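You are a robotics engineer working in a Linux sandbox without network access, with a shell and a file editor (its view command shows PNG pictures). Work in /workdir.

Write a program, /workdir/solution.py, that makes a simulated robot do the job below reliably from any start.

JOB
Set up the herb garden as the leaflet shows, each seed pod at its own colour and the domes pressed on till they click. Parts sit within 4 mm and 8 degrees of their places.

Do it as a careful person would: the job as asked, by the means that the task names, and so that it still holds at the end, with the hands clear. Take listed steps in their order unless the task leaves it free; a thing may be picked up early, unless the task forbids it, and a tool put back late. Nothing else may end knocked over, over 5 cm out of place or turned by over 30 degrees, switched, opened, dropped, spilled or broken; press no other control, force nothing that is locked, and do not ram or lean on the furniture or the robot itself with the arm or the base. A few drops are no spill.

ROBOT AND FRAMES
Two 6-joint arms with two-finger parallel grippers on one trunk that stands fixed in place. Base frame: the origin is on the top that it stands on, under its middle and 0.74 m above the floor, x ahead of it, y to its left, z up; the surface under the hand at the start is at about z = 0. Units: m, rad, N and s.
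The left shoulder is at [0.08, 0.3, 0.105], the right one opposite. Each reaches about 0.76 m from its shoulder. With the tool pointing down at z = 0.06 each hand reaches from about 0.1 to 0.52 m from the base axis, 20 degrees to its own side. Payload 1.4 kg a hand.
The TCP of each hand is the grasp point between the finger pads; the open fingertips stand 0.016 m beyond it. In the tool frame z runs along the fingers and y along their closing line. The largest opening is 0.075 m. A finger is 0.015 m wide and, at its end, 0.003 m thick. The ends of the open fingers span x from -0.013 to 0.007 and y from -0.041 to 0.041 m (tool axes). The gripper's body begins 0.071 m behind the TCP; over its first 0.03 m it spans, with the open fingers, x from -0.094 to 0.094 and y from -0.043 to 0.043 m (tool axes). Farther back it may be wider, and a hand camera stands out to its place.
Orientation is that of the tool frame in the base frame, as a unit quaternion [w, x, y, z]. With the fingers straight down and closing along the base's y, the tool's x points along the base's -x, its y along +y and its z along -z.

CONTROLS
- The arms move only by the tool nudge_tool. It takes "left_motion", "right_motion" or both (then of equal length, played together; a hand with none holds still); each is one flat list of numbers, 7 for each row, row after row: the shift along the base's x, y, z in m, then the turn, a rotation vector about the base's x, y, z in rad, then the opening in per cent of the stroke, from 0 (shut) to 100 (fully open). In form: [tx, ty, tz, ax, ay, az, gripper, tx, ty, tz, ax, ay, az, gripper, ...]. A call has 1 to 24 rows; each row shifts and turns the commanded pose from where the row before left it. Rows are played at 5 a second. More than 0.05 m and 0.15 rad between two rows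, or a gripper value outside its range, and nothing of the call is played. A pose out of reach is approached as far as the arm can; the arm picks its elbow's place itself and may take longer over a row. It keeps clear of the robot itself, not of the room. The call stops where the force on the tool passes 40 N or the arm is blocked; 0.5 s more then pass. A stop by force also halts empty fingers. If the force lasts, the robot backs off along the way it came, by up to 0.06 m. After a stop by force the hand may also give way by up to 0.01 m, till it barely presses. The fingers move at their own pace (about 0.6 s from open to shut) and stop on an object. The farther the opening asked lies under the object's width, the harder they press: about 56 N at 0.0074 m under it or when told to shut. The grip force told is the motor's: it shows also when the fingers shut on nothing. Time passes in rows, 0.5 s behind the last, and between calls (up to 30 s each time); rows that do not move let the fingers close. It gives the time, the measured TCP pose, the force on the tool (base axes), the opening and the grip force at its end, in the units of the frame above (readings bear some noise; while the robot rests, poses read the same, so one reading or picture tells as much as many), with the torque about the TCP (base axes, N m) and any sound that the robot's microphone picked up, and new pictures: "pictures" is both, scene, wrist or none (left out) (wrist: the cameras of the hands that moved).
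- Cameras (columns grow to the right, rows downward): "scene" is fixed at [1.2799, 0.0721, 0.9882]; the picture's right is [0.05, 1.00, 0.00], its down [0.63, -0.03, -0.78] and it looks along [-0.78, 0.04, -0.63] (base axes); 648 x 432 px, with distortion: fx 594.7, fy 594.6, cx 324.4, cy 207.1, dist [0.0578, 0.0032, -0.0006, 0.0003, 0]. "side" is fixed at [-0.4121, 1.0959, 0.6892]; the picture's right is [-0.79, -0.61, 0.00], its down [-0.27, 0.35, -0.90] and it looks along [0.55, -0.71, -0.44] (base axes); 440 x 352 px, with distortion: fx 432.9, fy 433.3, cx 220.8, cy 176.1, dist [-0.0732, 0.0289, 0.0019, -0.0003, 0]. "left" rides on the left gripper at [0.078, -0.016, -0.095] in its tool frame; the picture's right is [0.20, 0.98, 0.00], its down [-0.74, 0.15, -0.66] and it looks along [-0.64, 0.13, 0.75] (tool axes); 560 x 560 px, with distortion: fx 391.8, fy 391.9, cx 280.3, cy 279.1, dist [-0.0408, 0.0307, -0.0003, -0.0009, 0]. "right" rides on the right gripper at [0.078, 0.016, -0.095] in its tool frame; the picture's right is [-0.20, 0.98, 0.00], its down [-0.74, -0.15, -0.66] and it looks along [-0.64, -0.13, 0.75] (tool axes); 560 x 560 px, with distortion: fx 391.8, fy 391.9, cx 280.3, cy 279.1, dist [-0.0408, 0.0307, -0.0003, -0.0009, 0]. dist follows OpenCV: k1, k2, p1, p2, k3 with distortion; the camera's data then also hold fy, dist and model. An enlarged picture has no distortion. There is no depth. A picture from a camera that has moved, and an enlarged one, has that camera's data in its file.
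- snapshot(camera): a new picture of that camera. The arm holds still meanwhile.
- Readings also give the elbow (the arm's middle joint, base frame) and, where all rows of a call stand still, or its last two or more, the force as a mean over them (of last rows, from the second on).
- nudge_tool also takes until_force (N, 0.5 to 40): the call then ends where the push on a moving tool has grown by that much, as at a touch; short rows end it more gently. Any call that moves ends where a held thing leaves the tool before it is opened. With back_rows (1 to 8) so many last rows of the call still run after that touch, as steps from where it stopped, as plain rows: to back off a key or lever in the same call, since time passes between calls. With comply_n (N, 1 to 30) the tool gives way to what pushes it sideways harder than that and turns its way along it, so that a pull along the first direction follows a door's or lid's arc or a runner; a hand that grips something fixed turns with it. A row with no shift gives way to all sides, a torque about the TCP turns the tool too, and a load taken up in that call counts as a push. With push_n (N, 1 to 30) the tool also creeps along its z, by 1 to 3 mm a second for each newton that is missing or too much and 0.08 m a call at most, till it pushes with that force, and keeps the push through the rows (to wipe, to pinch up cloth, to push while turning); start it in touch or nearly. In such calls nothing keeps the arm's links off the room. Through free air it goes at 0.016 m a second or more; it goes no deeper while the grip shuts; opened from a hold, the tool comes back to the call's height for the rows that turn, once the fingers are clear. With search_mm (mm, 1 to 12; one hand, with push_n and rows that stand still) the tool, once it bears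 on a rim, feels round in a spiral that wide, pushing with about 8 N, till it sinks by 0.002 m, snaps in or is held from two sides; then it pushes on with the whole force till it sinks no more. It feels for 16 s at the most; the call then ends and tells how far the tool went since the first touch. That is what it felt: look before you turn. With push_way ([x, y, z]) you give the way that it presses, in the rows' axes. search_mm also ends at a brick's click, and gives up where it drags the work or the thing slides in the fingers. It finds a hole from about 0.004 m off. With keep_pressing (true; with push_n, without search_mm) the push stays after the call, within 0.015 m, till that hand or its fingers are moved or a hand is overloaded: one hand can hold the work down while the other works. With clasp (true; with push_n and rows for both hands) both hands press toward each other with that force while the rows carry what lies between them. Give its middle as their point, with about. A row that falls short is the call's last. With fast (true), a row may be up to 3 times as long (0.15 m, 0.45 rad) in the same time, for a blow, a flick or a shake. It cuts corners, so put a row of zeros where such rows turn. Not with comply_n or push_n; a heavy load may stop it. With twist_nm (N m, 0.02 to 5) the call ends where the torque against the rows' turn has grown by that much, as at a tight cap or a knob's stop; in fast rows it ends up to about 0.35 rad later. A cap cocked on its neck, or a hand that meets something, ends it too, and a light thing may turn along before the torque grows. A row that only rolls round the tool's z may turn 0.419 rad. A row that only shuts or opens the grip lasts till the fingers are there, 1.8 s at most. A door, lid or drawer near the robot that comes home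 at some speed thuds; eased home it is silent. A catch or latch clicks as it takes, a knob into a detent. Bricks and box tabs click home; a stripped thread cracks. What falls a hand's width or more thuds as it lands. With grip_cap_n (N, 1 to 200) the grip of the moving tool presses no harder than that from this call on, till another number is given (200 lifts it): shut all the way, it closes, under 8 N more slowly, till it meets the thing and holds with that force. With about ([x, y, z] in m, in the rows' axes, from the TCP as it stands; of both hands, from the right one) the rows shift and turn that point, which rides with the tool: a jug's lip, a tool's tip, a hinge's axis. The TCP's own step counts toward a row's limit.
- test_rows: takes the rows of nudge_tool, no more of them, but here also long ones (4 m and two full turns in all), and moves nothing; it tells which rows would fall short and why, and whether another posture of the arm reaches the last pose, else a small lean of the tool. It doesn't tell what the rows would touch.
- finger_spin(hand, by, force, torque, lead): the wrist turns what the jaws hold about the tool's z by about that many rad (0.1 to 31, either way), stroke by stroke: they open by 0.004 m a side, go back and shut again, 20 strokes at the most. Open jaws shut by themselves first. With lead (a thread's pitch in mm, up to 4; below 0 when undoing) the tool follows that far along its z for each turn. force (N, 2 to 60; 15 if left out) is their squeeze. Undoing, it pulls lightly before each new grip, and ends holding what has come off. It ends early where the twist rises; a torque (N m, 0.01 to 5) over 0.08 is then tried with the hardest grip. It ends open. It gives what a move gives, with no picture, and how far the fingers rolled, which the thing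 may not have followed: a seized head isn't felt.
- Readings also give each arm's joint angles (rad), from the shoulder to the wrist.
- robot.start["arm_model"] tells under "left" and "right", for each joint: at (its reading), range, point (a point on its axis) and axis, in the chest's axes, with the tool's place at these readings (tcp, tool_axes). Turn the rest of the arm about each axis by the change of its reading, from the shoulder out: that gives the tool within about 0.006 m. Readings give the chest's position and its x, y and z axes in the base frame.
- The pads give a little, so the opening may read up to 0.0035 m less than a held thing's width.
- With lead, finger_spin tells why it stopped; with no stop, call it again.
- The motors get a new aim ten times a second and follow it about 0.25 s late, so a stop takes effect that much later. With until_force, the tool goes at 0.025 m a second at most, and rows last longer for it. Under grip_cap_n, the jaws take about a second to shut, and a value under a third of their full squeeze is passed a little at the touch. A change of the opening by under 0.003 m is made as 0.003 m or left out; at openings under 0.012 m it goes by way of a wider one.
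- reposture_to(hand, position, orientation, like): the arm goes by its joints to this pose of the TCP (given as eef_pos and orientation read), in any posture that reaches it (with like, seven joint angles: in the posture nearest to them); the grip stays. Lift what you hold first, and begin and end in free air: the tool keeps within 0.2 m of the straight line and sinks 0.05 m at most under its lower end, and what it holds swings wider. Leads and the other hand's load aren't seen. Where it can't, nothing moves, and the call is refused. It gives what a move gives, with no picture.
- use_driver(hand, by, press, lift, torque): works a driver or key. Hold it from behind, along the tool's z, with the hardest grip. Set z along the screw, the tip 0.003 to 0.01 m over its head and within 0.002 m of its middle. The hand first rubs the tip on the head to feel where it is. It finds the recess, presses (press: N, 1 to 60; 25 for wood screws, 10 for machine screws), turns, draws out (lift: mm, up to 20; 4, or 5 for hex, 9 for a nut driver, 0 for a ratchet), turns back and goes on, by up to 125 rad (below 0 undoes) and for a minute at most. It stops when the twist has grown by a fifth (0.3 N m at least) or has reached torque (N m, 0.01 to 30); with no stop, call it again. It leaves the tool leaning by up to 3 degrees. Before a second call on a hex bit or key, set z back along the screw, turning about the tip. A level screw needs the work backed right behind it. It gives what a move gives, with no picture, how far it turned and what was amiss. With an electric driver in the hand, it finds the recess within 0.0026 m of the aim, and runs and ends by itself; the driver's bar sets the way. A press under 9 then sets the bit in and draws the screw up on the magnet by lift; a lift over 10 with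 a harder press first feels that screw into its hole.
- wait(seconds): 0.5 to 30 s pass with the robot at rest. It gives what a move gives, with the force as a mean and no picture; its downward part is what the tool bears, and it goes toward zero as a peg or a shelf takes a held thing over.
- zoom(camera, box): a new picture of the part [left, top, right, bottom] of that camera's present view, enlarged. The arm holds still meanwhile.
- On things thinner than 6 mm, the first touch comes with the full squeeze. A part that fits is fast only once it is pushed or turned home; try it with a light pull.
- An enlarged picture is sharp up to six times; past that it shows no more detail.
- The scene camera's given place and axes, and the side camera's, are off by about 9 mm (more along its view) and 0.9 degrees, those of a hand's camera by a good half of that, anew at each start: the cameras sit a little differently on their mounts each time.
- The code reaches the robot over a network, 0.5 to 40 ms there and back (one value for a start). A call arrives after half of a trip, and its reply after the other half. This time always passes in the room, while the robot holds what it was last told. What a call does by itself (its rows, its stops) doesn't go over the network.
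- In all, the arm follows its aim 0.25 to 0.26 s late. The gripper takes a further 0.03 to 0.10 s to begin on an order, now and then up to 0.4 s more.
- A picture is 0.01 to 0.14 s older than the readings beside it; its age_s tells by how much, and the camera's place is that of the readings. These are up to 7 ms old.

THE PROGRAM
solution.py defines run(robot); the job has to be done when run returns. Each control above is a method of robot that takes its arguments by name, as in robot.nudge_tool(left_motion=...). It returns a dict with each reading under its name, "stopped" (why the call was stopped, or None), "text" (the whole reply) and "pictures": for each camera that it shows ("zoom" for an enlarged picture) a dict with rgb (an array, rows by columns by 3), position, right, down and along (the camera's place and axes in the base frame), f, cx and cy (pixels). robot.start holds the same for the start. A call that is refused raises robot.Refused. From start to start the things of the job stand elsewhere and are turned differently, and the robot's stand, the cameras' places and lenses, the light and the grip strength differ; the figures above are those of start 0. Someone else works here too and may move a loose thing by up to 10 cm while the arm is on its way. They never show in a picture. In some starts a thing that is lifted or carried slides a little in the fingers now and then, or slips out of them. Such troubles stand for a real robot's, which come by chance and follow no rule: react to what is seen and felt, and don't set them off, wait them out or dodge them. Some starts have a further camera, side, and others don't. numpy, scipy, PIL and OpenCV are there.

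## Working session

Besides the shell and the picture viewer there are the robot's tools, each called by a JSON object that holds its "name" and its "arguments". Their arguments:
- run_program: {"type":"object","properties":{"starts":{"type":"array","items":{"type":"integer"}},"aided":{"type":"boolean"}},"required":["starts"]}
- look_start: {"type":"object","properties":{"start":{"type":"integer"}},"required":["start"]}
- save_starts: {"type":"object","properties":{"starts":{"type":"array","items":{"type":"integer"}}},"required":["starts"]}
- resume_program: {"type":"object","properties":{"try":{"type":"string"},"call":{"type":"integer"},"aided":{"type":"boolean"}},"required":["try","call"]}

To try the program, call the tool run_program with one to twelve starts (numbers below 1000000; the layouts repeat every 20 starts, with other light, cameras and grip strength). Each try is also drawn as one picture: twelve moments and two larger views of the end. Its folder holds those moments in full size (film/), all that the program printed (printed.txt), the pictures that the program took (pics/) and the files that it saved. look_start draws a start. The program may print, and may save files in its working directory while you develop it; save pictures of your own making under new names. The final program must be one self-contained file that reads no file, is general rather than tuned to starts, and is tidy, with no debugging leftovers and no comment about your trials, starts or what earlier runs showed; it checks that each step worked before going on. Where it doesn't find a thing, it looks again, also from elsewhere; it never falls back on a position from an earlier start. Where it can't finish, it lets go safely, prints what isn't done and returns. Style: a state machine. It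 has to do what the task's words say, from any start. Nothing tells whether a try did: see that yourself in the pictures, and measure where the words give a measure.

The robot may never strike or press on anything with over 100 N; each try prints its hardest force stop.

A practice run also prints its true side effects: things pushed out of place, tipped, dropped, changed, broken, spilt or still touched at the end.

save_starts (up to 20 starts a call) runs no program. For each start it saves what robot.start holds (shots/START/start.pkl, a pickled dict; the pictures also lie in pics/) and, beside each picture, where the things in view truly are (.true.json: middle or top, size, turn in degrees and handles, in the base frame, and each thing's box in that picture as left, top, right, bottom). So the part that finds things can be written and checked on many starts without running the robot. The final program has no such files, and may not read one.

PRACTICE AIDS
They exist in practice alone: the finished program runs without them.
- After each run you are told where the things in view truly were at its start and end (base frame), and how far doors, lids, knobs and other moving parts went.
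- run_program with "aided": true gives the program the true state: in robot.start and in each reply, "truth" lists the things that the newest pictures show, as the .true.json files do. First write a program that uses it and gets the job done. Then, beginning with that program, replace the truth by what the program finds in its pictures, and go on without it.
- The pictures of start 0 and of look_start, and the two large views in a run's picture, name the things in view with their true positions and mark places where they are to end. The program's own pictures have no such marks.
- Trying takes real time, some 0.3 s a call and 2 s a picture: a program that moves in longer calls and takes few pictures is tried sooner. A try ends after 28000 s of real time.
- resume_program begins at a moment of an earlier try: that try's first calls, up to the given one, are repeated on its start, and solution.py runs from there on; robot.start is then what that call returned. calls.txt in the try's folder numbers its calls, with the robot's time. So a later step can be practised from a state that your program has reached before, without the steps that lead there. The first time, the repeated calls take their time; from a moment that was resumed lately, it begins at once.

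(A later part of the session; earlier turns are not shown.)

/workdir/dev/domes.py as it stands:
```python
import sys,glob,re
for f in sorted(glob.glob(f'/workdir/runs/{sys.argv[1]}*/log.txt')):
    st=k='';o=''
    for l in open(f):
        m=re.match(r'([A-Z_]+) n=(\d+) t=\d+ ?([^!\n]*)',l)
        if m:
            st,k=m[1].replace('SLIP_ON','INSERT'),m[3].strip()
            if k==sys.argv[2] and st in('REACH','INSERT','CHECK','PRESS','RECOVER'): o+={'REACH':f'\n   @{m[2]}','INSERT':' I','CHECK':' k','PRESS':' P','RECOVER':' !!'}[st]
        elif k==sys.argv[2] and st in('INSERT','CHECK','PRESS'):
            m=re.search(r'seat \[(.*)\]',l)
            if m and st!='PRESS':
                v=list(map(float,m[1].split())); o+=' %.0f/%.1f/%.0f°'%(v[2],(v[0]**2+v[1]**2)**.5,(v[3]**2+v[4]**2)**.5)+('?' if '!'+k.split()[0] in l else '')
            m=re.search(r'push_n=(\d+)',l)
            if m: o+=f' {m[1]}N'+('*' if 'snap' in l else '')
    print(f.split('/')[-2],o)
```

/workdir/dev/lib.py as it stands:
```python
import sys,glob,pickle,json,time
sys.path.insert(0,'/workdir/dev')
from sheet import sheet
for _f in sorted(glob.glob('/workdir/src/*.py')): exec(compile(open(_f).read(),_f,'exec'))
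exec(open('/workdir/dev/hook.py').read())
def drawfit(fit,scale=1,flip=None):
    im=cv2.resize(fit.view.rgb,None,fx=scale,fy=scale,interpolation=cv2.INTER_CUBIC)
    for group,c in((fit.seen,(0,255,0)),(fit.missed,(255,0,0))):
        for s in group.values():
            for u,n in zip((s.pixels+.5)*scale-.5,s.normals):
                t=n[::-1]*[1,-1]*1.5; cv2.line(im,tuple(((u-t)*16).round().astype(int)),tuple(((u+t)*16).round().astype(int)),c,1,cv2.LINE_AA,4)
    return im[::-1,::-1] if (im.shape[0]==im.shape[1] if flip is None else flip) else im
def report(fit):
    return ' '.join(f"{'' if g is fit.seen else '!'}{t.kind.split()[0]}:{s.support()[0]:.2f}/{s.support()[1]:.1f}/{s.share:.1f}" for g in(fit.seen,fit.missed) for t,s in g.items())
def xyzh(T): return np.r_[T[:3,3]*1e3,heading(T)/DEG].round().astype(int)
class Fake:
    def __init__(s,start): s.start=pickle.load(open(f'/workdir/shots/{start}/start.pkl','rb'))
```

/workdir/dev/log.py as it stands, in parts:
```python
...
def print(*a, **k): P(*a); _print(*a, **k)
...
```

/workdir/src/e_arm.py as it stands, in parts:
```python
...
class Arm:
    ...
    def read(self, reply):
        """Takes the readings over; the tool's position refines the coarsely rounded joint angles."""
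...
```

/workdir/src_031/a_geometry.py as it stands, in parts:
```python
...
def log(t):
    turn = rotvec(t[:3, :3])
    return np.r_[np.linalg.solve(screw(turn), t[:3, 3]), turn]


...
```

```bash
cd /workdir && cat dev/hook.py dev/log.py dev/replay.py dev/crop.py; ls runs | tail -30; cat dev/x9.py
```

```text
# ===== development hooks =====
import pickle, sys, types, time, os
np.set_printoptions(precision=1, suppress=True, linewidth=190)
U6 = np.array([1e3] * 3 + [57.3] * 3)
_m = sys.modules['sol'] = types.ModuleType('sol')
for _k, _v in list(globals().items()):
    if isinstance(_v, type) and _v.__module__ == Rig.__module__ and _k != 'Rig':
        setattr(_m, _k, _v); _v.__module__ = 'sol'
_m.Rig = Rig; Rig.__module__ = 'sol'
View.__getstate__ = lambda s: {**s.__dict__, 'maps': {}, 'tones': None, 'rgb': s.rgb if s.camera else s.rgb.shape}
def _setstate(s, d):
    s.__dict__.update(d); s.rgb = np.zeros(s.rgb, np.uint8) if isinstance(s.rgb, tuple) else s.rgb; View.__init__(s, dict(rgb=s.rgb, f=s.focal[0], fy=s.focal[1], cx=s.centre[0], cy=s.centre[1], dist=s.distortion), s.camera, getattr(s, 'balance', np.ones(3)), s.robot_solids)
View.__setstate__ = _setstate
Rig.__getstate__ = lambda s: {**s.__dict__, 'robot': None, 'reply': {k: v for k, v in s.reply.items() if k != 'pictures'}}
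class Spy:
    def __init__(s, robot, n=0): s.r, s.n, s.start, s.Refused = robot, n, robot.start, robot.Refused
    def __getattr__(s, name):
        def call(**kw):
            r = getattr(s.r, name)(**kw); s.n += 1
            if name not in ('snapshot', 'zoom'):
                extra = [l for l in r['text'].split('\n') if not l.startswith(('left_', 'right_', 'time', 'chest')) and 'joints allow' not in l]
                if extra or r['stopped']: print('   !!', s.n, r['stopped'], extra, {k: v for k, v in r.items() if not k.startswith(('left_', 'right_', 'time', 'chest', 'text', 'pictures', 'stopped', 'truth')) and 'joints allow' not in k})
            return r
        return call
# ===== logging wrapper =====
import json
_cfg = CFG
def _hm(T): return np.r_[T[:3, 3] * 1e3, rotvec(T[:3, :3]) / DEG]
def _rep(fit, wanted=()):
    return ' '.join(f"{'' if g is fit.seen else '!'}{t.kind.split()[0]}:{s.support()[0]*100:.0f}/{s.share*10:.0f}{'' if s.support()[1] > .3 else 'c%.0f' % (s.support()[1]*100)}" for g in (fit.seen, fit.missed) for t, s in g.items() if t in wanted or not wanted)
def _draw(fit):
    im = fit.view.rgb.copy()
    for group, c in ((fit.seen, (0, 255, 0)), (fit.missed, (255, 0, 0))):
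        for s in group.values():
            for u, n in zip(s.pixels, s.normals):
                t = n[::-1] * [1, -1] * 1.2; cv2.line(im, tuple(((u - t) * 16).round().astype(int)), tuple(((u + t) * 16).round().astype(int)), c, 1, cv2.LINE_AA, 4)
    return im[::-1, ::-1] if im.shape[0] == im.shape[1] else im
_out = open('log.txt', 'w', buffering=1)
_print = print; _rec = open('replies.pkl', 'wb')
def P(*a): _print(' '.join(' '.join(map(str, a)).split()), file=_out)
def print(*a, **k): P(*a); _print(*a, **k)
class Spy2(Spy):
    def __getattr__(s, name):
        def call(**kw):
            try: r = getattr(s.r, name)(**kw)
            except s.Refused as e: P('REFUSED', name, e); raise
            s.n += 1
            if r.get('truth'): s.__dict__['truth'] = r['truth']
            pickle.dump((s.n, name, {**r, 'pictures': {k: {**v, 'rgb': None} for k, v in (r.get('pictures') or {}).items()}}), _rec); _rec.flush()
            extra = [l for l in r['text'].split('\n') if l and not l.startswith(('left_', 'right_', 'time', 'chest')) and 'joints allow' not in l and 'stops so far' not in l]
            if name not in ('snapshot', 'zoom'):
                opts = {k: v for k, v in kw.items() if not k.endswith('motion')}
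                a = 'left' if 'left_motion' in kw else 'right'
                if extra or r['stopped'] or opts: P('#%d' % s.n, ' '.join(f'{k[:6]}={v}' for k, v in opts.items() if k != 'push_way'), ('!! ' if extra else '') + ' '.join(extra)[:160], 'F', np.array(r[a + '_wrist_force']).round().astype(int), 'w %.1f g %.0f' % (r[a + '_width'] * 1e3, r[a + '_grip_force']), 'z %.1f' % (r[a + '_eef_pos'][2] * 1e3))
            elif r.get('heard'): P('#%d' % s.n, '!! heard', r['heard'])
            return r
        return call
_observe = World.observe
def _obs(self, view, *wanted):
    fit = _observe(self, view, *wanted); j = _job[0]; n = self.rig.robot.n; msg = ''
    try:
        if j.part and j.part in self.things and j.plan and j.step and j.step.base and wanted:
            hand = inverse(j.arm.hand.pose()) @ j.part.frame.pose() @ j.plan.tool
            seat = inverse(j.target()) @ j.part.frame.pose()
            msg = 'hand ' + str(_hm(hand)) + (' seat ' + str(_hm(seat)) if np.hypot(*seat[:2, 3]) < .03 else '')
    except Exception as e: msg = repr(e)
    P('@%d' % n, _rep(fit, wanted), msg)
    if _cfg.get('draw'): cv2.imwrite(f'o{n:04d}.jpg', _draw(fit)[:, :, ::-1], [cv2.IMWRITE_JPEG_QUALITY, 85])
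    return fit
World.observe = _obs
_adopt = World.adopt
def _ad(self, thing, parent, local, first, views, resting=None):
    r = _adopt(self, thing, parent, local, first, views, resting)
    if r and _job[0].steps[0].part:
        P('adopt', thing.kind, 'scan' if resting else 'hint', _hm(thing.frame.pose()).round())
        if _cfg.get('draw'):
            st = self.belief.state(); cv2.imwrite(f'a{self.rig.robot.n:04d}_{thing.kind[:4]}.jpg', _draw(self.fit(first, [thing]))[:, :, ::-1]); self.belief.restore(st)
    return r
World.adopt = _ad
_settle = Rig.settle
def _set(self, arm, tool, onward, point, tolerance):
    F = Rig.follow; ms = []
    def f(s, *a, **k):
        r = F(s, *a, **k); ms.append(np.linalg.norm(np.cross(apply(arm.hand.pose(), point) - apply(tool, point), onward)) * 1e3); return r
    Rig.follow = f
    try: _settle(self, arm, tool, onward, point, tolerance)
    finally: Rig.follow = F; P('settle', np.array(ms))
Rig.settle = _set
_send = Rig.send; _mot = open('mot.txt', 'w', buffering=1)
def _sd(self, arm, commands, **o):
    q0, c0 = arm.joints, arm.command
    try: return _send(self, arm, commands, **o)
    finally: _print(json.dumps(dict(n=self.robot.n, arm=arm.name, by=' '.join(sys._getframe(k).f_code.co_name for k in (3, 4)), o=list(o), q0=q0.round(5).tolist(), c0=c0.round(5).tolist(), c=np.round(commands, 5).tolist(), q=arm.joints.round(5).tolist(), way=arm.way.tolist(), F=arm.force.tolist(), held=arm.held and arm.held.kind, stop=bool(self.reply['stopped']))), file=_mot)
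Rig.send = _sd
_job = [None]
def run(robot):
    if _cfg.get('load'):
        job, state, n = pickle.load(open(_cfg['load'], 'rb')); job.rig.robot = Spy2(robot, n); state = State[state]
        for a, b in zip(job.steps, leaflet()): a.seat = b.seat
        for t in job.world.everything: t.shape = KINDS[t.kind].shape
        for a in job.rig.arms: q = a.joints; a.read(robot.start); a.command = a.command + a.joints - q
    else:
        job, state = Job(Spy2(robot)), State.SURVEY
    if _cfg.get('only'): job.steps = [s for s in job.steps if s.kind in _cfg['only']]
    _job[0] = job; t0 = time.time()
    if 'extra' in globals() and extra(job): return
    while state is not State.DONE:
        n = job.rig.robot.n
        P(f"{state.name} n={n} t={job.rig.reply['time']:.0f} {job.step.kind if state is not State.CHOOSE else ''}", f'!! {type(job.trouble).__name__} {[a.kind for a in job.trouble.args if isinstance(a, Thing)]}' if state is State.RECOVER else '')
        if state.name in _cfg.get('save', ('CHOOSE',)):
            tr, job.trouble = job.trouble, job.trouble and type(job.trouble)(*job.trouble.args)
            pickle.dump((job, state.name, n), open(f'j{n:04d}_{state.name}.pkl', 'wb'))
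        if _cfg.get('stop') and state is State.CHOOSE and sum(s.part is not None for s in job.steps) >= _cfg['stop']: state = State.FINISH
        if _cfg.get('limit') and job.step.setbacks >= _cfg['limit'] and not job.arm.held: state = State.FINISH
        before = state; state = job.advance(state)
        if before is State.SURVEY: P(' | '.join(f"{t.kind} {np.r_[t.frame.pose()[:3, 3] * 1e3, heading(t.frame.pose()) / DEG].round().astype(int)}" for t in job.world.things))
        if state is State.REACH:
            a, b = job.part.frame.pose() @ job.plan.tool, job.plan.goal @ job.plan.tool
            P(f"plan {job.arm.name} {'' if job.base else 'STAGE'} cost {job.plan.cost:.1f} tilt {np.arccos(-a[2,2])/DEG:.0f} az {np.arctan2(-a[1,0],-a[0,0])/DEG:.0f}>{np.arctan2(-b[1,0],-b[0,0])/DEG:.0f} {job.plan.grip.point} from {(job.part.frame.pose()[:3,3]*1e3).round()}")
    P('labels', job.world.label_votes.round().astype(int).tolist())
    P('real', round(time.time() - t0))
exec(open('/workdir/dev/lib.py').read())
from PIL import Image
class Replay:
    """pictures of a run with the job pickled at some moment"""
    def __init__(s, run, pkl):
        s.dir=f'/workdir/runs/{run}'; s.job,_,s.n=pickle.load(open(f'{s.dir}/{pkl}','rb')); s.rep={}
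        for t in s.job.world.everything: t.shape=KINDS[t.kind].shape
        f=open(s.dir+'/replies.pkl','rb')
        try:
            while True: n,name,r=pickle.load(f); s.rep[n]=(name,r)
        except Exception: pass
        files=sorted((p for p in glob.glob(s.dir+'/pics/*.png') if int(p.split('/')[-1].split('_')[0])>0),key=lambda p:int(p.split('/')[-1].split('_')[0]))
        s.files=dict(zip([n for n in s.rep if s.rep[n][0]=='snapshot'],files)); s.job.rig.robot=s; s.Refused=KeyError
    def snapshot(s,camera):
        r=s.rep[s.n][1]; p=dict(r['pictures'][camera]); p['rgb']=np.array(Image.open(s.files[s.n]).convert('RGB')); return {'pictures':{camera:p}}
    def view(s,n,keep=False):
        r=s.rep[max(k for k in s.rep if k<n and s.rep[k][0]!='snapshot')][1]; s.n=n
        for a in s.job.rig.arms: a.read(r)
        name=next(iter(s.rep[n][1]['pictures'])); return s.job.rig.view(next(a for a in s.job.rig.arms if a.name==name),keep)
import sys,cv2,glob,numpy as np
run=sys.argv[1]; box=[int(v) for v in sys.argv[3].split(',')]; sc=float(sys.argv[4]); cols=int(sys.argv[5]) if len(sys.argv)>5 else 3
ims=[]
import pickle
f=open(f'/workdir/runs/{run}/replies.pkl','rb'); ns=[]
try:
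    while True:
        n,name,r=pickle.load(f)
        if name=='snapshot': ns.append(n)
except Exception: pass
files=sorted((p for p in glob.glob(f'/workdir/runs/{run}/pics/*.png') if int(p.split('/')[-1].split('_')[0])>0),key=lambda p:int(p.split('/')[-1].split('_')[0]))
print(len(ns),len(files)); byn=dict(zip(ns,files))
for n in sys.argv[2].split(','):
    if n[0]=='o': im=cv2.imread(f'/workdir/runs/{run}/o{int(n[1:]):04d}.jpg')
    else: im=cv2.imread(byn[int(n)])[::-1,::-1]
    im=cv2.resize(im[box[1]:box[3],box[0]:box[2]],None,fx=sc,fy=sc,interpolation=cv2.INTER_CUBIC); cv2.putText(im,n,(5,20),0,.6,(0,255,255),2); ims.append(im)
while len(ims)%cols: ims.append(0*ims[0])
cv2.imwrite('/workdir/pics/a.png',np.vstack([np.hstack(ims[k:k+cols]) for k in range(0,len(ims),cols)]))
029_start15
029_start18
029_start3
030_start10
030_start15
030_start18
030_start3
030_start7
031_start101
031_start104
031_start108
031_start112
031_start114
031_start116
032_start101
032_start108
032_start112
032_start114
032_start116
033_start101
033_start108
033_start112
033_start114
033_start116
034_start122
034_start125
034_start126
034_start131
034_start132
034_start133


def extra(job):
    s = job.steps
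    job.steps = [s[0], s[2], s[4], s[6], s[12], s[14]]
    state = State.SURVEY
    for dome in (s[12], s[14]):
        while not (state is State.SLIP_ON and job.step is dome):
            P(state.name, job.rig.robot.n); state = job.advance(state)
            if state is State.DONE: break
        if state is State.DONE: break
        arm, rig, part, goal = job.arm, job.rig, job.part, job.goal
        def across(): return unit((inverse(job.target()) @ arm.hand.pose())[:3, 1] * [1, 1, 0])
        def tool(e, h, tilt=0, a=X): return job.target() @ pose((e + h * Z) * MM, rot(np.cross(Z, a), tilt * DEG)) @ inverse(l0)
        def seek(e, side):
            rig.lower(arm, tool(e, 12)); rig.play(arm, [arm.command] * 6, push_n=4, push_way=[0., 0., -1.], search_mm=3); arm.command = arm.joints
        def hook(e, side):
            a = side * across(); H = ((1, 17, 2), (3, 21, 14), (3, 17, 14), (3, 14, 14), (-3, 14, 14), (-4, 11.5, 8), (-4, 8.5, 2), (-2, 5.5, 0), (0, 4, 0))
            rows = [row for p, q in zip(H, H[1:]) for row in np.linspace(p, q, 4)[1:]]
            n = rig.robot.n; job.lead([tool(e + a * x, h, t, a) for x, h, t in rows]); P('hook calls', rig.robot.n - n)
            rig.lower(arm, tool(0 * e, 4))
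        def rosette(e, side):
            tools = [tool(e + rot(Z, k * 0.6) @ X * 2.4 * np.sin(k * np.pi / 3), 14 - 6.5 * k / 42) for k in range(43)]
            job.lead(tools); rig.lower(arm, tool(0 * e, 4))
        def nudge(e, side):
            a = side * across()
            rig.lower(arm, tool(e + 2.5 * a, 12))
            arm.held = None; part.frame.hang_on(job.base.frame)
            rig.open_to(arm, 54 * MM)
            job.lead([tool(e + a * x, 12) for x in (1, -1, -3, -5, -6, -6, -4, -2, 0, 2, 4, 5, 5, 3, 1, 0)])
            rig.open_to(arm, 62 * MM)
            part.frame.put(job.base.frame, job.goal @ pose(5 * MM * Z), spread((1.2, 1.2, 4), (5, 5, 0)))
        gone = False
        try:
          for k, f in enumerate([nudge, seek, hook, rosette] * 3):
            job.poise(17 * MM, 0.9 * MM); l0 = part.frame.link.value
            fit = job.look(True)
            if fit.lacks(job.base): P('POT GONE'); gone = True; break
            e = rot(Z, RANDOM.uniform(0, 7)) @ X * 1.0
            rig.settle(arm, tool(e, 17), -Z, l0[:3, 3], .5 * MM); c = rig.clicks
            f(e, (-1) ** (k // 4)); F = arm.force[2]
            if arm.held: h = job.sunk() * 1e3; d = log(inverse(l0) @ part.frame.link.value) * U6
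            else: job.look(True); job.look(True); h = job.height() * 1e3; d = np.zeros(6)
            P('TRIAL', f.__name__, 'h %.1f' % h, 'lean %.0f' % (job.step.misfit(part)[2] / DEG), 'Fz %.0f' % F, 'w %.1f' % (arm.width * 1e3), 'g %.0f' % rig.reply[arm.name + '_grip_force'], 'slide %.1f %.1f' % (np.linalg.norm(d[:3]), np.linalg.norm(d[3:])), 'click' * (rig.clicks > c))
            if rig.clicks > c: dome.clicked = True; break
            rig.ease(arm)
            off = log(inverse(job.grasping(0)) @ arm.hand.pose())
            if not arm.held or (h < 6 and (np.linalg.norm(off[:3]) > 4.5 * MM or np.linalg.norm(off[3:]) > 7 * DEG)):
                arm.held = None; part.frame.hang_on(job.base.frame); job.unsettle(part, 1, 1.5)
                rig.open_to(arm, job.plan.grip.width * MM + PLAY); job.look(True)
                level = lambda: job.target() @ pose(max(job.height(), 0) * Z) @ job.plan.tool
                job.servo(level, level()[:3, 2], PAD, 2 * MM)
                part.frame.hang_on(arm.hand); rig.open_to(arm, 0, 7); job.unsettle(part, 1.5, 1.5 if h < 6 else 5); job.look(True); arm.held = part
            rig.withdraw(arm, job.seating(19 * MM)); job.unsettle(part, 1, 1.5)
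          state = State.RELEASE if dome.clicked else State.SLIP_ON
        except Trouble as t:
          P('BENCH TROUBLE', repr(t)); job.trouble = t; state = State.RECOVER
        state = job.advance(state)
    while state is not State.DONE:
        P(state.name, job.rig.robot.n); state = job.advance(state)
        if job.step.setbacks > 3 and not job.arm.held and state is not State.DONE: state = job.advance(State.FINISH)
    return True
```

```bash
cd /workdir && awk '/^REACH n=609/,/^REACH n=667/' runs/034_start122/log.txt | cut -c1-220 | head -120
```

```text
REACH n=609 t=1068 post
@616 post:65/8 hand [ 1.9 0.5 43.9 -0.4 0.2 0.3]
settle [0.5]
@618 post:60/8 hand [-0.2 0.3 38.3 -0.2 -0.3 0.1]
@620 post:77/4 hand [-1.5 0.4 -1.4 0.3 -0.2 0.2]
GRASP n=620 t=1089 post
#622 grip_c=25 F [ 1 -3 1] w 23.5 g 22 z 111.1
@623 post:83/2 hand [-1.7 0.3 -1.4 0.5 -0. 0.4]
@625 post:95/5 hand [-2. -0.1 -1.4 0.1 -0.1 0.5]
CARRY n=625 t=1094 post
ALIGN n=628 t=1102 post
@629 tank:83/3 post:81/5 hand [-1.8 -0. -1.7 0.3 0.4 0.5] seat [-1.6 -0.1 56.7 0.2 0.5 -0. ]
@631 tank:84/3 post:83/5 hand [-1.7 -0.1 -2.1 0.2 0.1 0.4] seat [ 0.5 -0.1 46.1 -0.1 -0.2 0.2]
INSERT n=631 t=1103 post
#632 until_=12 F [ 3 -3 1] w 23.5 g 22 z 158.1
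@633 tank:91/4 hand [-1.7 -0.1 -2.1 0.2 0.1 0.4] seat [ 1.8 0.4 1. 0. -0.1 0.2]
#634 push_n=10 F [ 0 -1 11] w 23.5 g 22 z 151.7
@635 tank:91/4 hand [-3.7 -0.1 -6.4 0.2 0.1 0.4] seat [ 6.8 -0.7 0.8 -0.9 -2.7 -0.1]
RELEASE n=635 t=1110 post
CHECK n=639 t=1115 post
@640 tank:93/3 post:85/7 hand [-2.5 -1.9 29.9 -0.4 -2.4 0.2] seat [ 6.5 -0.2 -0. 0.2 -3.9 -0.3]
CHOOSE n=640 t=1115
plan left STAGE cost 4.1 tilt 1 az 97>127 (-45, 0, 3.5) from [336. 490. 16.]
REACH n=640 t=1115 lamp
@645 lamp:91/8 hand [ 1.6 -0.8 39.5 0.6 0.2 0.2] seat [ -6.2 -22.5 -0.2 0.3 0.2 -30. ]
@647 lamp:93/5 hand [-1.1 -0.5 -3.4 0.1 -0.1 -0.1] seat [ -6.3 -22.6 -0.2 0.3 0.1 -30. ]
settle [1.6 1.2]
@650 lamp:93/5 hand [ 0.3 1.2 -0.9 0. 0.3 -0.2] seat [ -6.4 -22.7 -0.1 0.3 0.1 -30. ]
GRASP n=650 t=1133 lamp
#652 grip_c=40 F [-3 -3 0] w 27.5 g 34 z 35.4
@653 lamp:93/5 hand [-0.4 0. -0.7 0.2 0.2 -0.3] seat [ -6.1 -22.3 0.3 0.3 -0.1 -29.9]
@655 lamp:92/5 hand [-0.4 0. -0.7 0.2 0.2 -0.3] seat [ -5.6 -24.5 20. -0.2 -0.3 -30. ]
CARRY n=655 t=1138 lamp
ALIGN n=658 t=1146 lamp
@659 lamp:95/5 hand [-0.3 -0. -0.7 0.3 0.2 -0.2] seat [-3.3 -1.9 21.6 -0.2 0. -0.3]
@661 lamp:95/5 hand [-0.3 -0. -0.7 0.2 0.2 -0.2] seat [ 1.3 0. 5.8 -0. -0.1 -0.4]
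INSERT n=661 t=1147 lamp
#662 until_=12 F [1 0 0] w 27.5 g 34 z 35.4
#663 push_n=5 F [2 2 7] w 27.5 g 34 z 33.7
RELEASE n=663 t=1152 lamp
CHECK n=666 t=1156 lamp
@667 lamp:93/8 hand [ 0.6 -0.8 34.9 0.5 0.4 0.1] seat [ 0.3 1. 0.6 0.1 -0.2 0.2]
CHOOSE n=667 t=1156
plan left cost 4.9 tilt 25 az -52>-3 (-45, 0, 3.5) from [359. 499. 16.]
REACH n=667 t=1156 lamp
```

```bash
cd /workdir && python dev/domes.py 031 dome; grep -n "def slip_on" -A32 src_031/h_job.py; grep -n '"dome": Kind' -A2 src_031/b_shapes.py
```

```text
031_start101 
   @397 I 2/0.6/0° 4N -0/0.9/1° k 1/0.2/1° P 10N 16N* k
   @450 I 5/0.6/1° 4N 0/0.2/1° k 1/1.7/1° P 10N 16N 21N* k
   @503 I 8/1.2/1° 11/3.0/2° 15/1.1/0° 8/1.2/1° 10/1.7/2° 16/0.8/0° 8/1.2/2° 10/1.6/1° 17/1.3/0° 6/1.4/1° 4N 6/1.4/1° k 3/2.2/1° P 10N 16N 21N* k
   @581 I 1/0.7/0° 4N 1/0.7/1° k 2/0.2/0° P 10N 16N* k
031_start104 
   @456 I 6/1.0/5° 4N -1/3.1/5° k 0/0.8/2° P 10N 16N* k
   @503 I 3/0.4/0° 4N 0/1.4/1° k 1/0.6/1° P 10N 16N* k
   @544 I 1/0.6/1° 4N 0/1.9/1° k 1/0.4/1° P 10N 16N* k
   @593 I 10/2.9/1° 10/2.4/1° 18/1.4/0° 4/0.7/1° 4N 1/1.0/1° k 1/0.1/1° P 10N 16N* k
031_start108 
   @433 I 2/0.5/0° 4N 1/0.9/0° k 1/0.4/1° P 10N* k
   @482 I 9/0.8/1° 10/1.9/2° 17/0.8/0° 3/0.6/0° 4N 2/0.9/1° k 2/0.2/0° P 10N 16N* k
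   @542 I 8/2.0/3° 10/2.5/2° 16/1.3/6° 17/0.6/0° 2/0.4/0° 4N 1/1.5/1° k 1/0.5/1° P 10N 16N* k
   @598 I 3/0.0/1° 4N 1/0.9/1° k 2/0.7/0° P 10N 16N* k
031_start112 
   @379 I 9/0.7/2° 12/0.5/1° 16/0.7/0° 8/0.1/1° 9/0.3/1° 17/1.1/1° 10/0.9/3° 10/2.5/1° 16/1.2/0° 8/0.6/1° 4N 8/0.6/2° k 7/1.4/3° P 10N 16N* k
   @451 I 2/0.7/0° 4N 0/1.2/1° k 1/0.5/1° P 10N 16N* k
   @493 I 6/0.8/1° 4N 0/1.9/2° k 1/0.4/2° P 10N 16N* k
   @538 I 10/0.8/2° 10/0.3/1° 17/0.4/0° 10/0.7/3° 10/0.7/0° 15/0.3/0° 8/0.6/2° 9/0.4/1° 16/1.2/0° 11/0.5/1° 4N 11/0.5/1° k 12/2.2/9° P !!
031_start114 
   @413 I 9/0.9/6° 10/2.3/2° 17/1.6/0° 16/0.4/0° 8/1.4/0° 15/0.8/1° 10/2.3/0° 9/4.1/1° 17/2.2/0° 16/0.9/0° 10/0.6/1° 4N 11/0.9/1° k 10/1.6/8° P 10N 16N 21N 26N k 5/1.5/15° P 10N 16N 21N 26N k 5/1.2/14° P 10N 16N 21N 26N k 5/1.2/14°
   @538 I 4/0.9/1° 4N -0/0.5/1° k 0/1.0/1° P 10N* k
   @585 I 5/0.9/1° 4N 0/1.6/1° k 1/0.5/1° P 10N 16N* k
   @633 I 3/0.6/0° 4N 1/0.6/1° k 2/0.1/1° P 10N 16N* k
   @685 I 11/3.0/1° 12/2.9/1° 14/1.5/0° 17/0.9/0° 5/1.0/0° 4N 1/1.0/1° k 2/0.2/0° P 10N 16N 21N* k
031_start116 
   @376 I 9/0.4/1° 10/0.4/2° 17/1.0/0° 9/0.6/1° 12/1.9/1° 17/0.3/0° 9/0.4/2° 11/1.2/2° 17/0.8/0° 8/1.3/1° 4N 8/1.3/1° k 9/0.6/8° P 10N 16N 21N 26N k 6/1.2/10° P 10N 16N 21N 26N k 6/0.9/9° P 10N 16N 21N 26N* k
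   @494 I 8/0.8/5° 4N -0/0.8/4° k 1/1.4/3° P 10N 16N 21N* k
   @539 I 10/2.6/0° 10/1.5/2° 17/1.9/1° 17/0.3/0° 8/0.9/1° 9/0.9/2° 15/0.7/0° 10/3.4/0° 15/4.1/1° 17/2.0/0° 17/0.6/0° 4/1.3/0° 4N -1/1.8/1° k 1/0.4/1° P 10N 16N* k
   @624 I 10/2.8/2° 11/2.9/1° 16/2.2/1° 18/0.4/0° 1/0.8/0° 4N 0/1.5/1° k 1/0.3/1° P 10N 16N 21N* k
317:    def slip_on(self):
318-        """A dome that is partly on would take its pot along, so it is never lifted by much."""
319-        for attempt in range(4):
320-            if attempt:
321-                self.rig.ease(self.arm)
322-                self.poise(HOOK[0][1] * MM, 1.2 * MM)
323-            self.hook((-1) ** attempt)
324-            self.rig.lower(self.arm, self.seating(3 * MM))
325-            if self.sunk() < self.spec.snug * MM:
326-                break
327-        self.rig.press(self.arm, self.spec.push)
328-        self.sunk()
329-        return State.RELEASE
330-
331-    def hook(self, side):
332-        """Lets one side of the part down past the rim of its seat, draws it against that rim and levels it."""
333-        across = side * unit((inverse(self.target()) @ self.arm.hand.pose())[:3, 1] * [1, 1, 0])
334-        rows = [row for a, b in zip(HOOK, HOOK[1:]) for row in np.linspace(a, b, 4)[1:]]
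335-        places = [pose((aside * across + height * Z) * MM, rot(np.cross(Z, across), tilt * DEG)) for aside, height, tilt in rows]
336-        self.lead([self.target() @ place @ inverse(self.part.frame.link.value) for place in places])
337-
338-    def lead(self, tools):
339-        path = [self.arm.joints_for(tool) for tool in tools]
340-        if min(map(margin, path)) > 0:
341-            self.rig.follow(self.arm, path)
342-
343-    def insert(self):
344-        arm, spec, step = self.arm, self.spec, self.step
345-        if not self.base:
346-            self.rig.lower(arm, self.seating(2 * MM))
347-            self.rig.press(arm, SET_DOWN_FORCE)
348-            step.setbacks += step.staged
349-            step.staged = True
332:    "dome": Kind(dome_shape(), 0.7, (Grip((0, 0, 9), 48),), squeeze=7, depth=12, hover=40, push=4,
333-                 top=(0, 0, 42), tumbles=((0, 180, 0), (0, 90, 0)), snug=7.5, clicks=True, count=4, flat=True),
334-    "post": Kind(post_shape(), 0.5, tuple(Grip((0, 0, height), width, azimuths) for height in (58, 77)
```

```bash
cd /workdir && awk '/^REACH n=505/,/^REACH n=712/' runs/034_start131/log.txt | cut -c1-200 | head -150
```

```text
REACH n=505 t=841 dome
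@508 !dome:1/10 hand [ 0.1 -1. 39.6 0.2 -0.1 -0.3]
RECOVER n=508 t=848 dome !! Unseen ['dome']
FIND n=510 t=852 dome
@512 tank:94/1 dome:88/10 post:71/3
adopt dome scan [ 336. -170. 12. 0. 0. 0.]
@515 dome:90/10 hand [-47.4 1.6 203.9 3.1 4.5 -59. ]
CHOOSE n=515 t=863
plan right cost 3.1 tilt 30 az 30>68 (0, 0, 14) from [ 333. -167. 16.]
REACH n=515 t=863 dome
@520 dome:63/10 hand [-4.3 1.9 34.5 -0.1 -1.2 -0.3]
settle [0.4]
@522 dome:63/10 hand [-0.6 0.4 39.1 -0. -0.3 -0.3]
@524 dome:57/10 hand [-1.5 0. -0.4 -0.1 0.1 0. ]
GRASP n=524 t=883 dome
#526 grip_c=8 F [-2 -1 0] w 46.4 g 10 z 42.4
@527 dome:69/9 hand [-3.2 -0.1 1. 0.1 2.7 -0. ]
@529 dome:73/9 hand [-3.3 -0.3 1.3 -0.3 2.6 0.2]
CARRY n=529 t=888 dome
ALIGN n=532 t=896 dome
@533 tank:69/6 dome:65/9 hand [-3.3 -0.3 1.6 -0.2 2.3 0.2] seat [-0.5 -0.6 40.7 0.1 -0.1 -0.2]
@535 tank:66/5 dome:69/9 hand [-3.3 -0.3 1.7 -0.3 2.4 0.3] seat [ 1.8 0.2 17.3 0. -0. -0. ]
settle [2. 2.3 1.4 1.5]
@540 tank:70/5 dome:68/8 hand [-3.4 -0.3 1.7 -0.3 2.5 0.3] seat [ 0.2 -2.9 14.4 -0.2 0.2 -0.1]
settle [1.3 1.7 1.3 1.2]
@545 tank:67/5 dome:65/8 hand [-3.4 -0.3 1.6 -0.3 2.6 0.3] seat [-1.2 -0.3 15.1 -0.2 0.4 -0.1]
SLIP_ON n=545 t=915 dome
#546 until_=12 F [3 6 3] w 46.4 g 10 z 119.4
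#547 push_n=4 search=3 !! the right tool went since the first touch: [0.0004, 0.0005, -0.0056] F [-2 -4 9] w 46.4 g 9 z 104.7
@548 tank:52/5 dome:37/4 hand [-4.5 -0.5 0.2 -0. 2.6 0.1] seat [ 7. 4.6 7.9 3.2 -9.5 0.2]
@551 tank:58/4 dome:42/5 hand [-4.7 -0.6 0.2 -0. 2.6 0.1] seat [ 3.6 3.3 5.9 -0.4 0.3 0.5]
settle [ 8.2 9.4 12.4 5.8]
@556 tank:64/5 !dome:23/8 hand [-4.7 -0.6 0.2 -0. 2.6 0.1] seat [-4.1 -5.5 12.5 -0.5 1. 0. ]
RECOVER n=556 t=948 dome !! Unseen ['dome']
CARRY n=557 t=950 dome
ALIGN n=558 t=955 dome
@559 dome:84/9 hand [-2.6 -0.3 -3.3 -0.4 -9.4 0.3] seat [ 0.4 3. 47.7 6.2 -10.7 -0.5]
settle [2.2 0.5 0.7]
@563 dome:85/9 hand [-2.7 -0.3 -3.3 -0.4 -9.3 0.3] seat [-0.2 -1.5 40.1 -0.1 0.2 -0.4]
@565 dome:78/9 hand [-2.6 -0.2 -3.3 -0.4 -9.3 0.3] seat [-1. 0.8 6.9 -0.1 -0.2 -0.1]
INSERT n=565 t=963 dome
#566 until_=12 F [-2 1 1] w 46.0 g 7 z 42.0
#567 push_n=5 F [0 2 8] w 46.0 g 7 z 39.9
RELEASE n=567 t=967 dome
CHECK n=570 t=971 dome
@571 dome:70/10 hand [-4.3 1.6 33.9 -0.6 -9.2 0.9] seat [ 1.2 -0.8 0.5 0.1 0.3 -0.1]
CHOOSE n=571 t=971
plan right cost 3.6 tilt 29 az -30>68 (0, 0, 14) from [ 334. -168. 17.]
REACH n=571 t=971 dome
@575 dome:76/10 hand [-0.5 0.4 40.7 0.1 0.3 -0.3]
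@577 dome:73/10 hand [ 0.2 0.8 -0.7 -0.3 0. 0. ]
GRASP n=577 t=982 dome
#579 grip_c=8 F [0 1 0] w 45.4 g 11 z 44.9
@580 dome:71/9 hand [-0.4 -0.3 0.2 -0.5 0.5 0.1]
@582 dome:73/9 hand [-0.9 -0.3 0.5 -0.5 1.2 0.1]
CARRY n=582 t=987 dome
ALIGN n=586 t=997 dome
@587 tank:68/6 dome:73/9 hand [-1. -0.4 0.5 -0.5 1.1 0.2] seat [ 1.3 -0.4 41.1 0.4 0. -0.4]
@589 tank:68/5 dome:73/9 hand [-1. -0.4 0.6 -0.6 1.2 0.2] seat [-0.4 -0.2 16.5 -0.1 0.1 0.4]
SLIP_ON n=589 t=999 dome
#590 until_=12 F [4 6 3] w 45.4 g 11 z 118.2
#591 push_n=4 search=3 !! the right tool went since the first touch: [0.0024, 0.0067, -0.0063] stopped in row 12 (right hand): it sank and bears again, or is held from two sides; the com F [ 0 -1 0] w
@593 tank:59/5 dome:34/4 hand [-1. 0. 0.3 -0.7 1.3 0.3] seat [13. -6.9 8.1 -4.6 -7. -0.3]
@595 tank:70/5 !dome:19/9 hand [-1. 0. 0.3 -0.7 1.3 0.3] seat [ 6.5 -3.8 17.3 -0.9 -1.3 0.4]
RECOVER n=595 t=1015 dome !! Unseen ['dome']
CARRY n=596 t=1018 dome
ALIGN n=598 t=1024 dome
@599 !dome:17/9 hand [-1. 0. 0.3 -0.7 1.3 0.3] seat [ 0.2 0.1 44. -0. 0.3 -0.1]
RECOVER n=599 t=1024 dome !! Unseen ['dome']
#600 until_=12 F [1 2 8] w 45.6 g 11 z 50.4
RELEASE n=600 t=1028 dome
CHECK n=603 t=1032 dome
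@604 dome:84/10 hand [14.4 1.4 34.6 -1.3 1.5 0. ] seat [-14.8 6.6 0.7 0. -0. -0.7]
CHOOSE n=604 t=1032
plan right cost 3.6 tilt 30 az 44>68 (0, 0, 14) from [ 319. -161. 17.]
REACH n=604 t=1032 dome
@608 dome:73/10 hand [-3.5 -2.2 36.5 0.4 -0.3 -0.5]
settle [1.5]
@610 dome:73/10 hand [ 1.5 0.5 40.5 0.1 0.3 -0.1]
@612 dome:65/10 hand [-1.7 -0.5 -1.9 0.5 -0.1 0.2]
GRASP n=612 t=1045 dome
#614 grip_c=8 F [0 0 0] w 47.7 g 5 z 40.9
@615 dome:72/10 hand [-2.2 -0. -1.9 0.6 1. 0.1]
@617 dome:75/10 hand [-2.4 0. -2. 0.5 1.5 0.2]
CARRY n=617 t=1050 dome
ALIGN n=620 t=1058 dome
@621 tank:76/6 dome:66/9 hand [-2.6 -0.1 -1.8 0.4 1.4 0.2] seat [ 3.2 2.7 42.1 -0. -0.2 0.3]
settle [0.8]
@623 tank:75/6 dome:67/10 hand [-2.6 -0.1 -1.8 0.4 1.4 0.2] seat [ 0.6 1.1 42. 0.3 -0.3 0.1]
@625 tank:62/5 dome:62/9 hand [-2.6 -0.1 -1.8 0.4 1.5 0.3] seat [-2.2 -0.5 15.4 0. 0.4 0. ]
settle [1.2 0.3]
@628 tank:69/5 dome:64/9 hand [-2.6 -0.1 -1.7 0.3 1.5 0.3] seat [ 0.9 0. 18.4 0.1 -0.1 0.1]
SLIP_ON n=628 t=1067 dome
#629 until_=12 !! stopped in row 3 (right hand): the force on the tool changed by as much as was asked; the commanded pose now lies on the row's line, as far along as the tool go F [-5 -7 -5] w 47.7 g
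#631 push_n=4 search=3 !! the right tool went since the first touch: [-0.0016, -0.004, -0.0154] stopped in row 12 (right hand): it sank and bears again, or is held from two sides; the co F [-1 1 0] w 
@633 tank:60/3 hand [-2.6 -0.1 -1.7 0.3 1.5 0.3] seat [ 0.4 0.3 -14.6 3.8 -4.1 0.6]
RELEASE n=633 t=1086 dome
CHECK n=635 t=1089 dome
@636 tank:63/4 dome:58/2 hand [-5.2 0.3 36.8 0. 2.6 0.6] seat [ 1.2 1.6 -12.4 3.2 -3.3 0.6]
@639 hand [ 0.3 -5.5 78.7 -12.1 -10.9 -69.1] seat [ 1.4 1.8 -12.4 3.2 -3.3 0.6]
@643 hand [283.5 529.1 9.8 -54. -4.9 -83.9] seat [ 1.4 1.9 -12.4 3.2 -3.3 0.6]
CHOOSE n=643 t=1110
plan left cost 4.0 tilt 16 az -111>-37 (0, 0, 14) from [324. 130. 64.]
REACH n=643 t=1110 dome
@648 tank:80/5 hand [-0.5 -2. 42.1 0.5 -0.5 0.1] seat [ 2.2 -0.9 -12.4 0.6 -4.9 -74.4]
RECOVER n=648 t=1122 dome !! Unseen ['dome']
FIND n=650 t=1126 dome
@655 yellow:98/5c0 pink:94/5 gauge:75/6 pot:56/6 pot:52/2 tank:80/7 deck:65/5 lamp:76/3 dome:77/7 dome:79/5 !purple:17/5c21 !pot:26/6 !pot:29/6
adopt dome hint [323. 130. 78. 1. 1. 23.]
CHOOSE n=655 t=1137
CHECK n=655 t=1137 dome
@656 tank:81/7 dome:71/7 hand [-38.4 -10.1 105.9 27.8 11.2 135.4] seat [ 0.3 1.9 1.8 1.2 0.5 -0. ]
PRESS n=656 t=1137 dome
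#659 grip_c=10 F [1 0 0] w 0.0 g 6 z 159.6
@660 tank:77/5 dome:84/7 hand [14. 5.8 50.3 25.8 -3.2 77.6] seat [0.4 1.9 1.4 1.2 1.3 0. ]
settle [1.1 1. ]
@663 tank:75/5 dome:82/7 hand [13.2 6.3 37.6 26.8 -2.7 77.5] seat [0.4 1.9 1.4 1.3 1.5 0. ]
#664 until_=12 F [ 2 -2 5] w 0.0 g 6 z 134.3
#665 push_n=10 F [ 1 -2 14] w 0.0 g 6 z 133.3
#666 push_n=16 !! heard: snap F [ 0 -1 19] w 0.0 g 6 z 131.9
CHECK n=669 t=1163 dome
CHOOSE n=669 t=1163
plan right cost 3.3 tilt 19 az -61>53 (0, 0, 14) from [ 243. -233. 17.]
REACH n=669 t=1163 dome
@673 dome:86/10 hand [-3. 3.1 35.4 -1.3 -0.2 0.6]
settle [0.2]
@675 dome:86/10 hand [-0.1 -0.1 40.6 -0.3 -0.1 0.1]
@677 dome:86/10 hand [ 0.3 0.7 -0.9 0. -0.1 -0.2]
GRASP n=677 t=1178 dome
#679 grip_c=8 F [1 0 0] w 47.3 g 8 z 46.8
@680 dome:86/9 hand [-0.1 0. -0.4 0.5 0.2 -0.4]
@682 dome:85/10 hand [-0.2 0. -0.4 0.6 0.6 -0.4]
CARRY n=682 t=1183 dome
ALIGN n=686 t=1194 dome
@687 tank:75/7 dome:80/9 hand [-0.3 0. -0.2 0.6 0.6 -0.4] seat [-0.4 -1.3 42.1 -0.5 0.3 0. ]
@689 tank:73/7 dome:78/9 hand [-0.3 0. -0.1 0.6 0.6 -0.4] seat [ 0.1 -1. 17.2 0.2 -0.1 -0.2]
SLIP_ON n=689 t=1196 dome
#690 until_=12 F [4 5 3] w 47.3 g 8 z 120.1
#691 push_n=4 search=3 !! the right tool went since the first touch: [0.0008, 0.001, -0.0059] stopped in row 12 (right hand): it sank and bears again, or is held from two sides; the comm F [1 0 0] w 4
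@693 tank:70/7 dome:80/5 hand [ 0.2 0.1 -0.2 0.6 0.7 -0.4] seat [ 0.3 -1.3 0.8 -1.6 -0.6 -0. ]
RELEASE n=693 t=1203 dome
CHECK n=695 t=1206 dome
@696 tank:74/7 dome:83/7 hand [-0.3 0.6 37.3 0.6 1.1 -0.4] seat [ 0. -0.5 1.5 -1.2 -0.6 -0. ]
PRESS n=696 t=1206 dome
#702 grip_c=10 F [-3 3 -1] w 0.0 g 6 z 154.5
@703 tank:83/2 dome:78/8 hand [ 12.5 -5.7 45.1 -29.1 -5. -94.1] seat [ 0. -0.4 1.3 -0.1 -0.1 -0. ]
settle [2.5 0.9]
@706 tank:81/2 dome:79/8 hand [ 11.5 -6.1 37. -29.6 -3.5 -93.5] seat [ 0. -0.3 1.3 0.1 -0.1 -0. ]
#707 until_=12 F [ 4 -2 2] w 0.0 g 6 z 138.4
#708 push_n=10 F [ 2 -2 11] w 0.0 g 7 z 133.4
```

```bash
cd /workdir && cat > dev/t5.py <<'EOF'
exec(open('/workdir/dev/replay.py').read())
import re
for run in ('034_start125','031_start104'):
    L=open(f'runs/{run}/log.txt').read().split('\n')
    i=next(k for k,l in enumerate(L) if "Unseen ['pot']" in l)
    print(run); print('\n'.join(l[:170] for l in L[i-6:i+1]))
EOF
python dev/t5.py; awk '/^REACH n=202/,/^CARRY/' runs/034_start125/log.txt | cut -c1-200 | head -40
```

```text
034_start125
#340 grip_c=7 F [2 2 0] w 22.6 g 6 z 70.5
@341 yellow:92/7 hand [-0.3 0. 2.7 -0.1 0.5 0.1]
@343 yellow:89/8 hand [-0.4 -0. 3.1 -0. -0.1 0.1]
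CARRY n=343 t=544 yellow pod
ALIGN n=346 t=553 yellow pod
@347 yellow:88/8 tank:70/3 hand [-0.4 0. 3.1 0. 0. 0.1] seat [ 2.8 -0.5 67.5 0. -0.1 0.2]
RECOVER n=347 t=553 yellow pod !! Unseen ['pot']
031_start104
#356 grip_c=7 F [1 1 0] w 22.6 g 10 z 68.4
@357 yellow:92/7 hand [-1.4 0.2 -0.3 0.6 -0.3 -0.3]
@359 yellow:89/8 hand [-1.3 0.2 -0.1 0.8 -1.2 -0.4]
CARRY n=359 t=597 yellow pod
ALIGN n=362 t=606 yellow pod
@363 yellow:81/9 tank:64/5 hand [-1.4 0.3 -0. 0.9 -1.1 -0.5] seat [ 5.8 0.4 66. -0. -0.5 -0.3]
RECOVER n=363 t=606 yellow pod !! Unseen ['pot']
REACH n=202 t=327 pot
@206 pot:71/7 hand [-0.1 1.7 41.8 -0.3 0.1 0.1]
@208 pot:73/7 hand [-1. -1.6 -3. -0. -0.4 -0.1]
GRASP n=208 t=340 pot
#210 grip_c=7 F [-1 0 0] w 44.5 g 8 z 58.6
@211 pot:66/7 hand [-4.2 0.3 -3.2 1.1 -0.3 -0.5]
RECOVER n=211 t=344 pot !! Blocked []
FIND n=214 t=349 pot
@216 green:89/8 purple:88/8 yellow:87/8 pink:90/6 gauge:79/6 pot:72/7 pot:69/2 tank:81/2 deck:56/1 dome:95/10 dome:93/10 dome:94/10 dome:90/10
CHOOSE n=216 t=354
plan right cost 3.3 tilt 30 az 31>54 (0, 0, 48.5) from [ 401. -159. 5.]
REACH n=216 t=354 pot
@218 pot:72/7 hand [ 5.2 -1.3 38.3 -0.9 0.7 0.6]
settle [5.7 1.6]
@221 pot:72/7 hand [-0.9 2.7 39.8 -0.2 -0.1 -0.2]
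@223 pot:69/7 hand [-1.1 -0.8 0.7 -0. -0. -0.2]
GRASP n=223 t=366 pot
#225 grip_c=7 F [2 1 0] w 41.3 g 5 z 61.2
@226 pot:70/7 hand [-0.5 0. 1.2 0.5 0.1 -0.4]
@228 pot:76/8 hand [-0.4 0.1 1.1 0.5 0.2 -0.4]
CARRY n=228 t=370 pot
```

```bash
cd /workdir && python dev/crop.py 034_start125 o347,347 100,100,460,460 2 2
```

```text
302 302
```

View /workdir/pics/a.png

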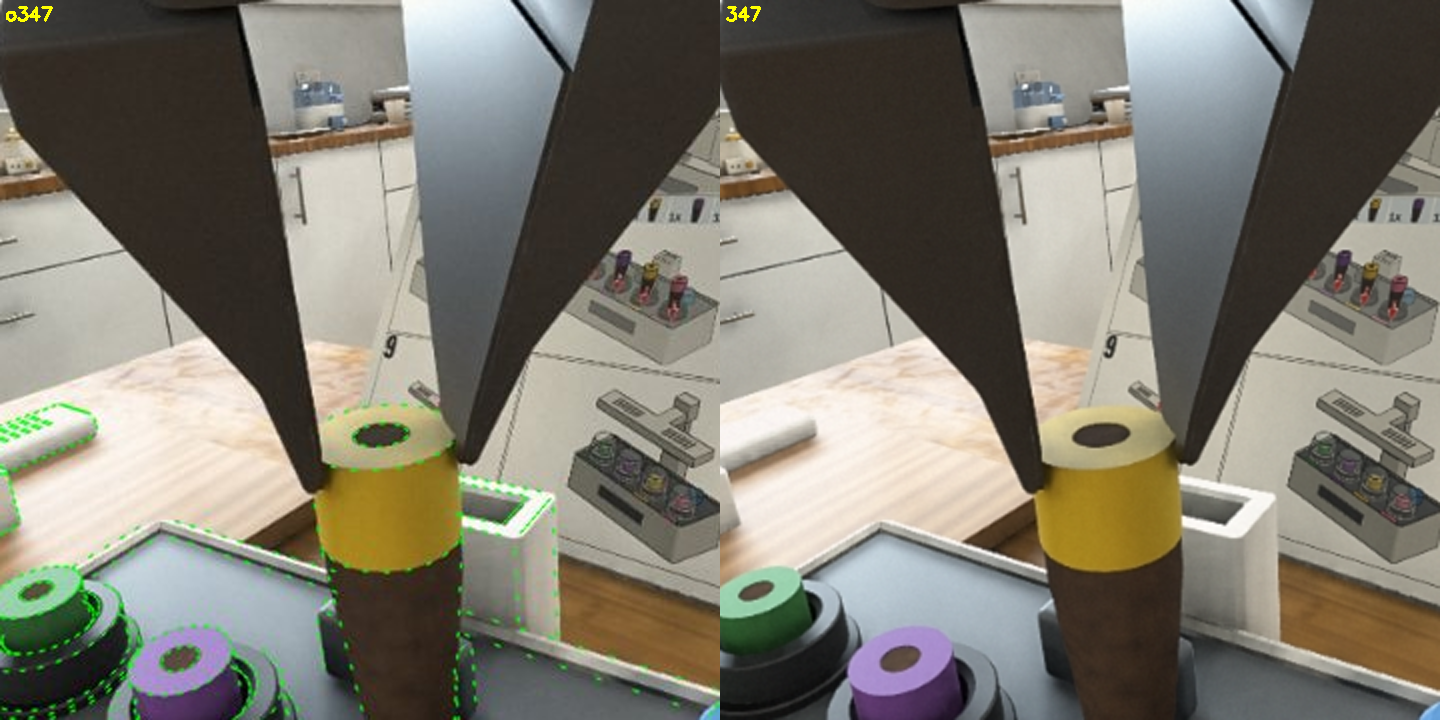

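```bash
cd /workdir && python dev/crop.py 034_start125 o347,347 130,380,430,560 3 1
```

```text
302 302
```

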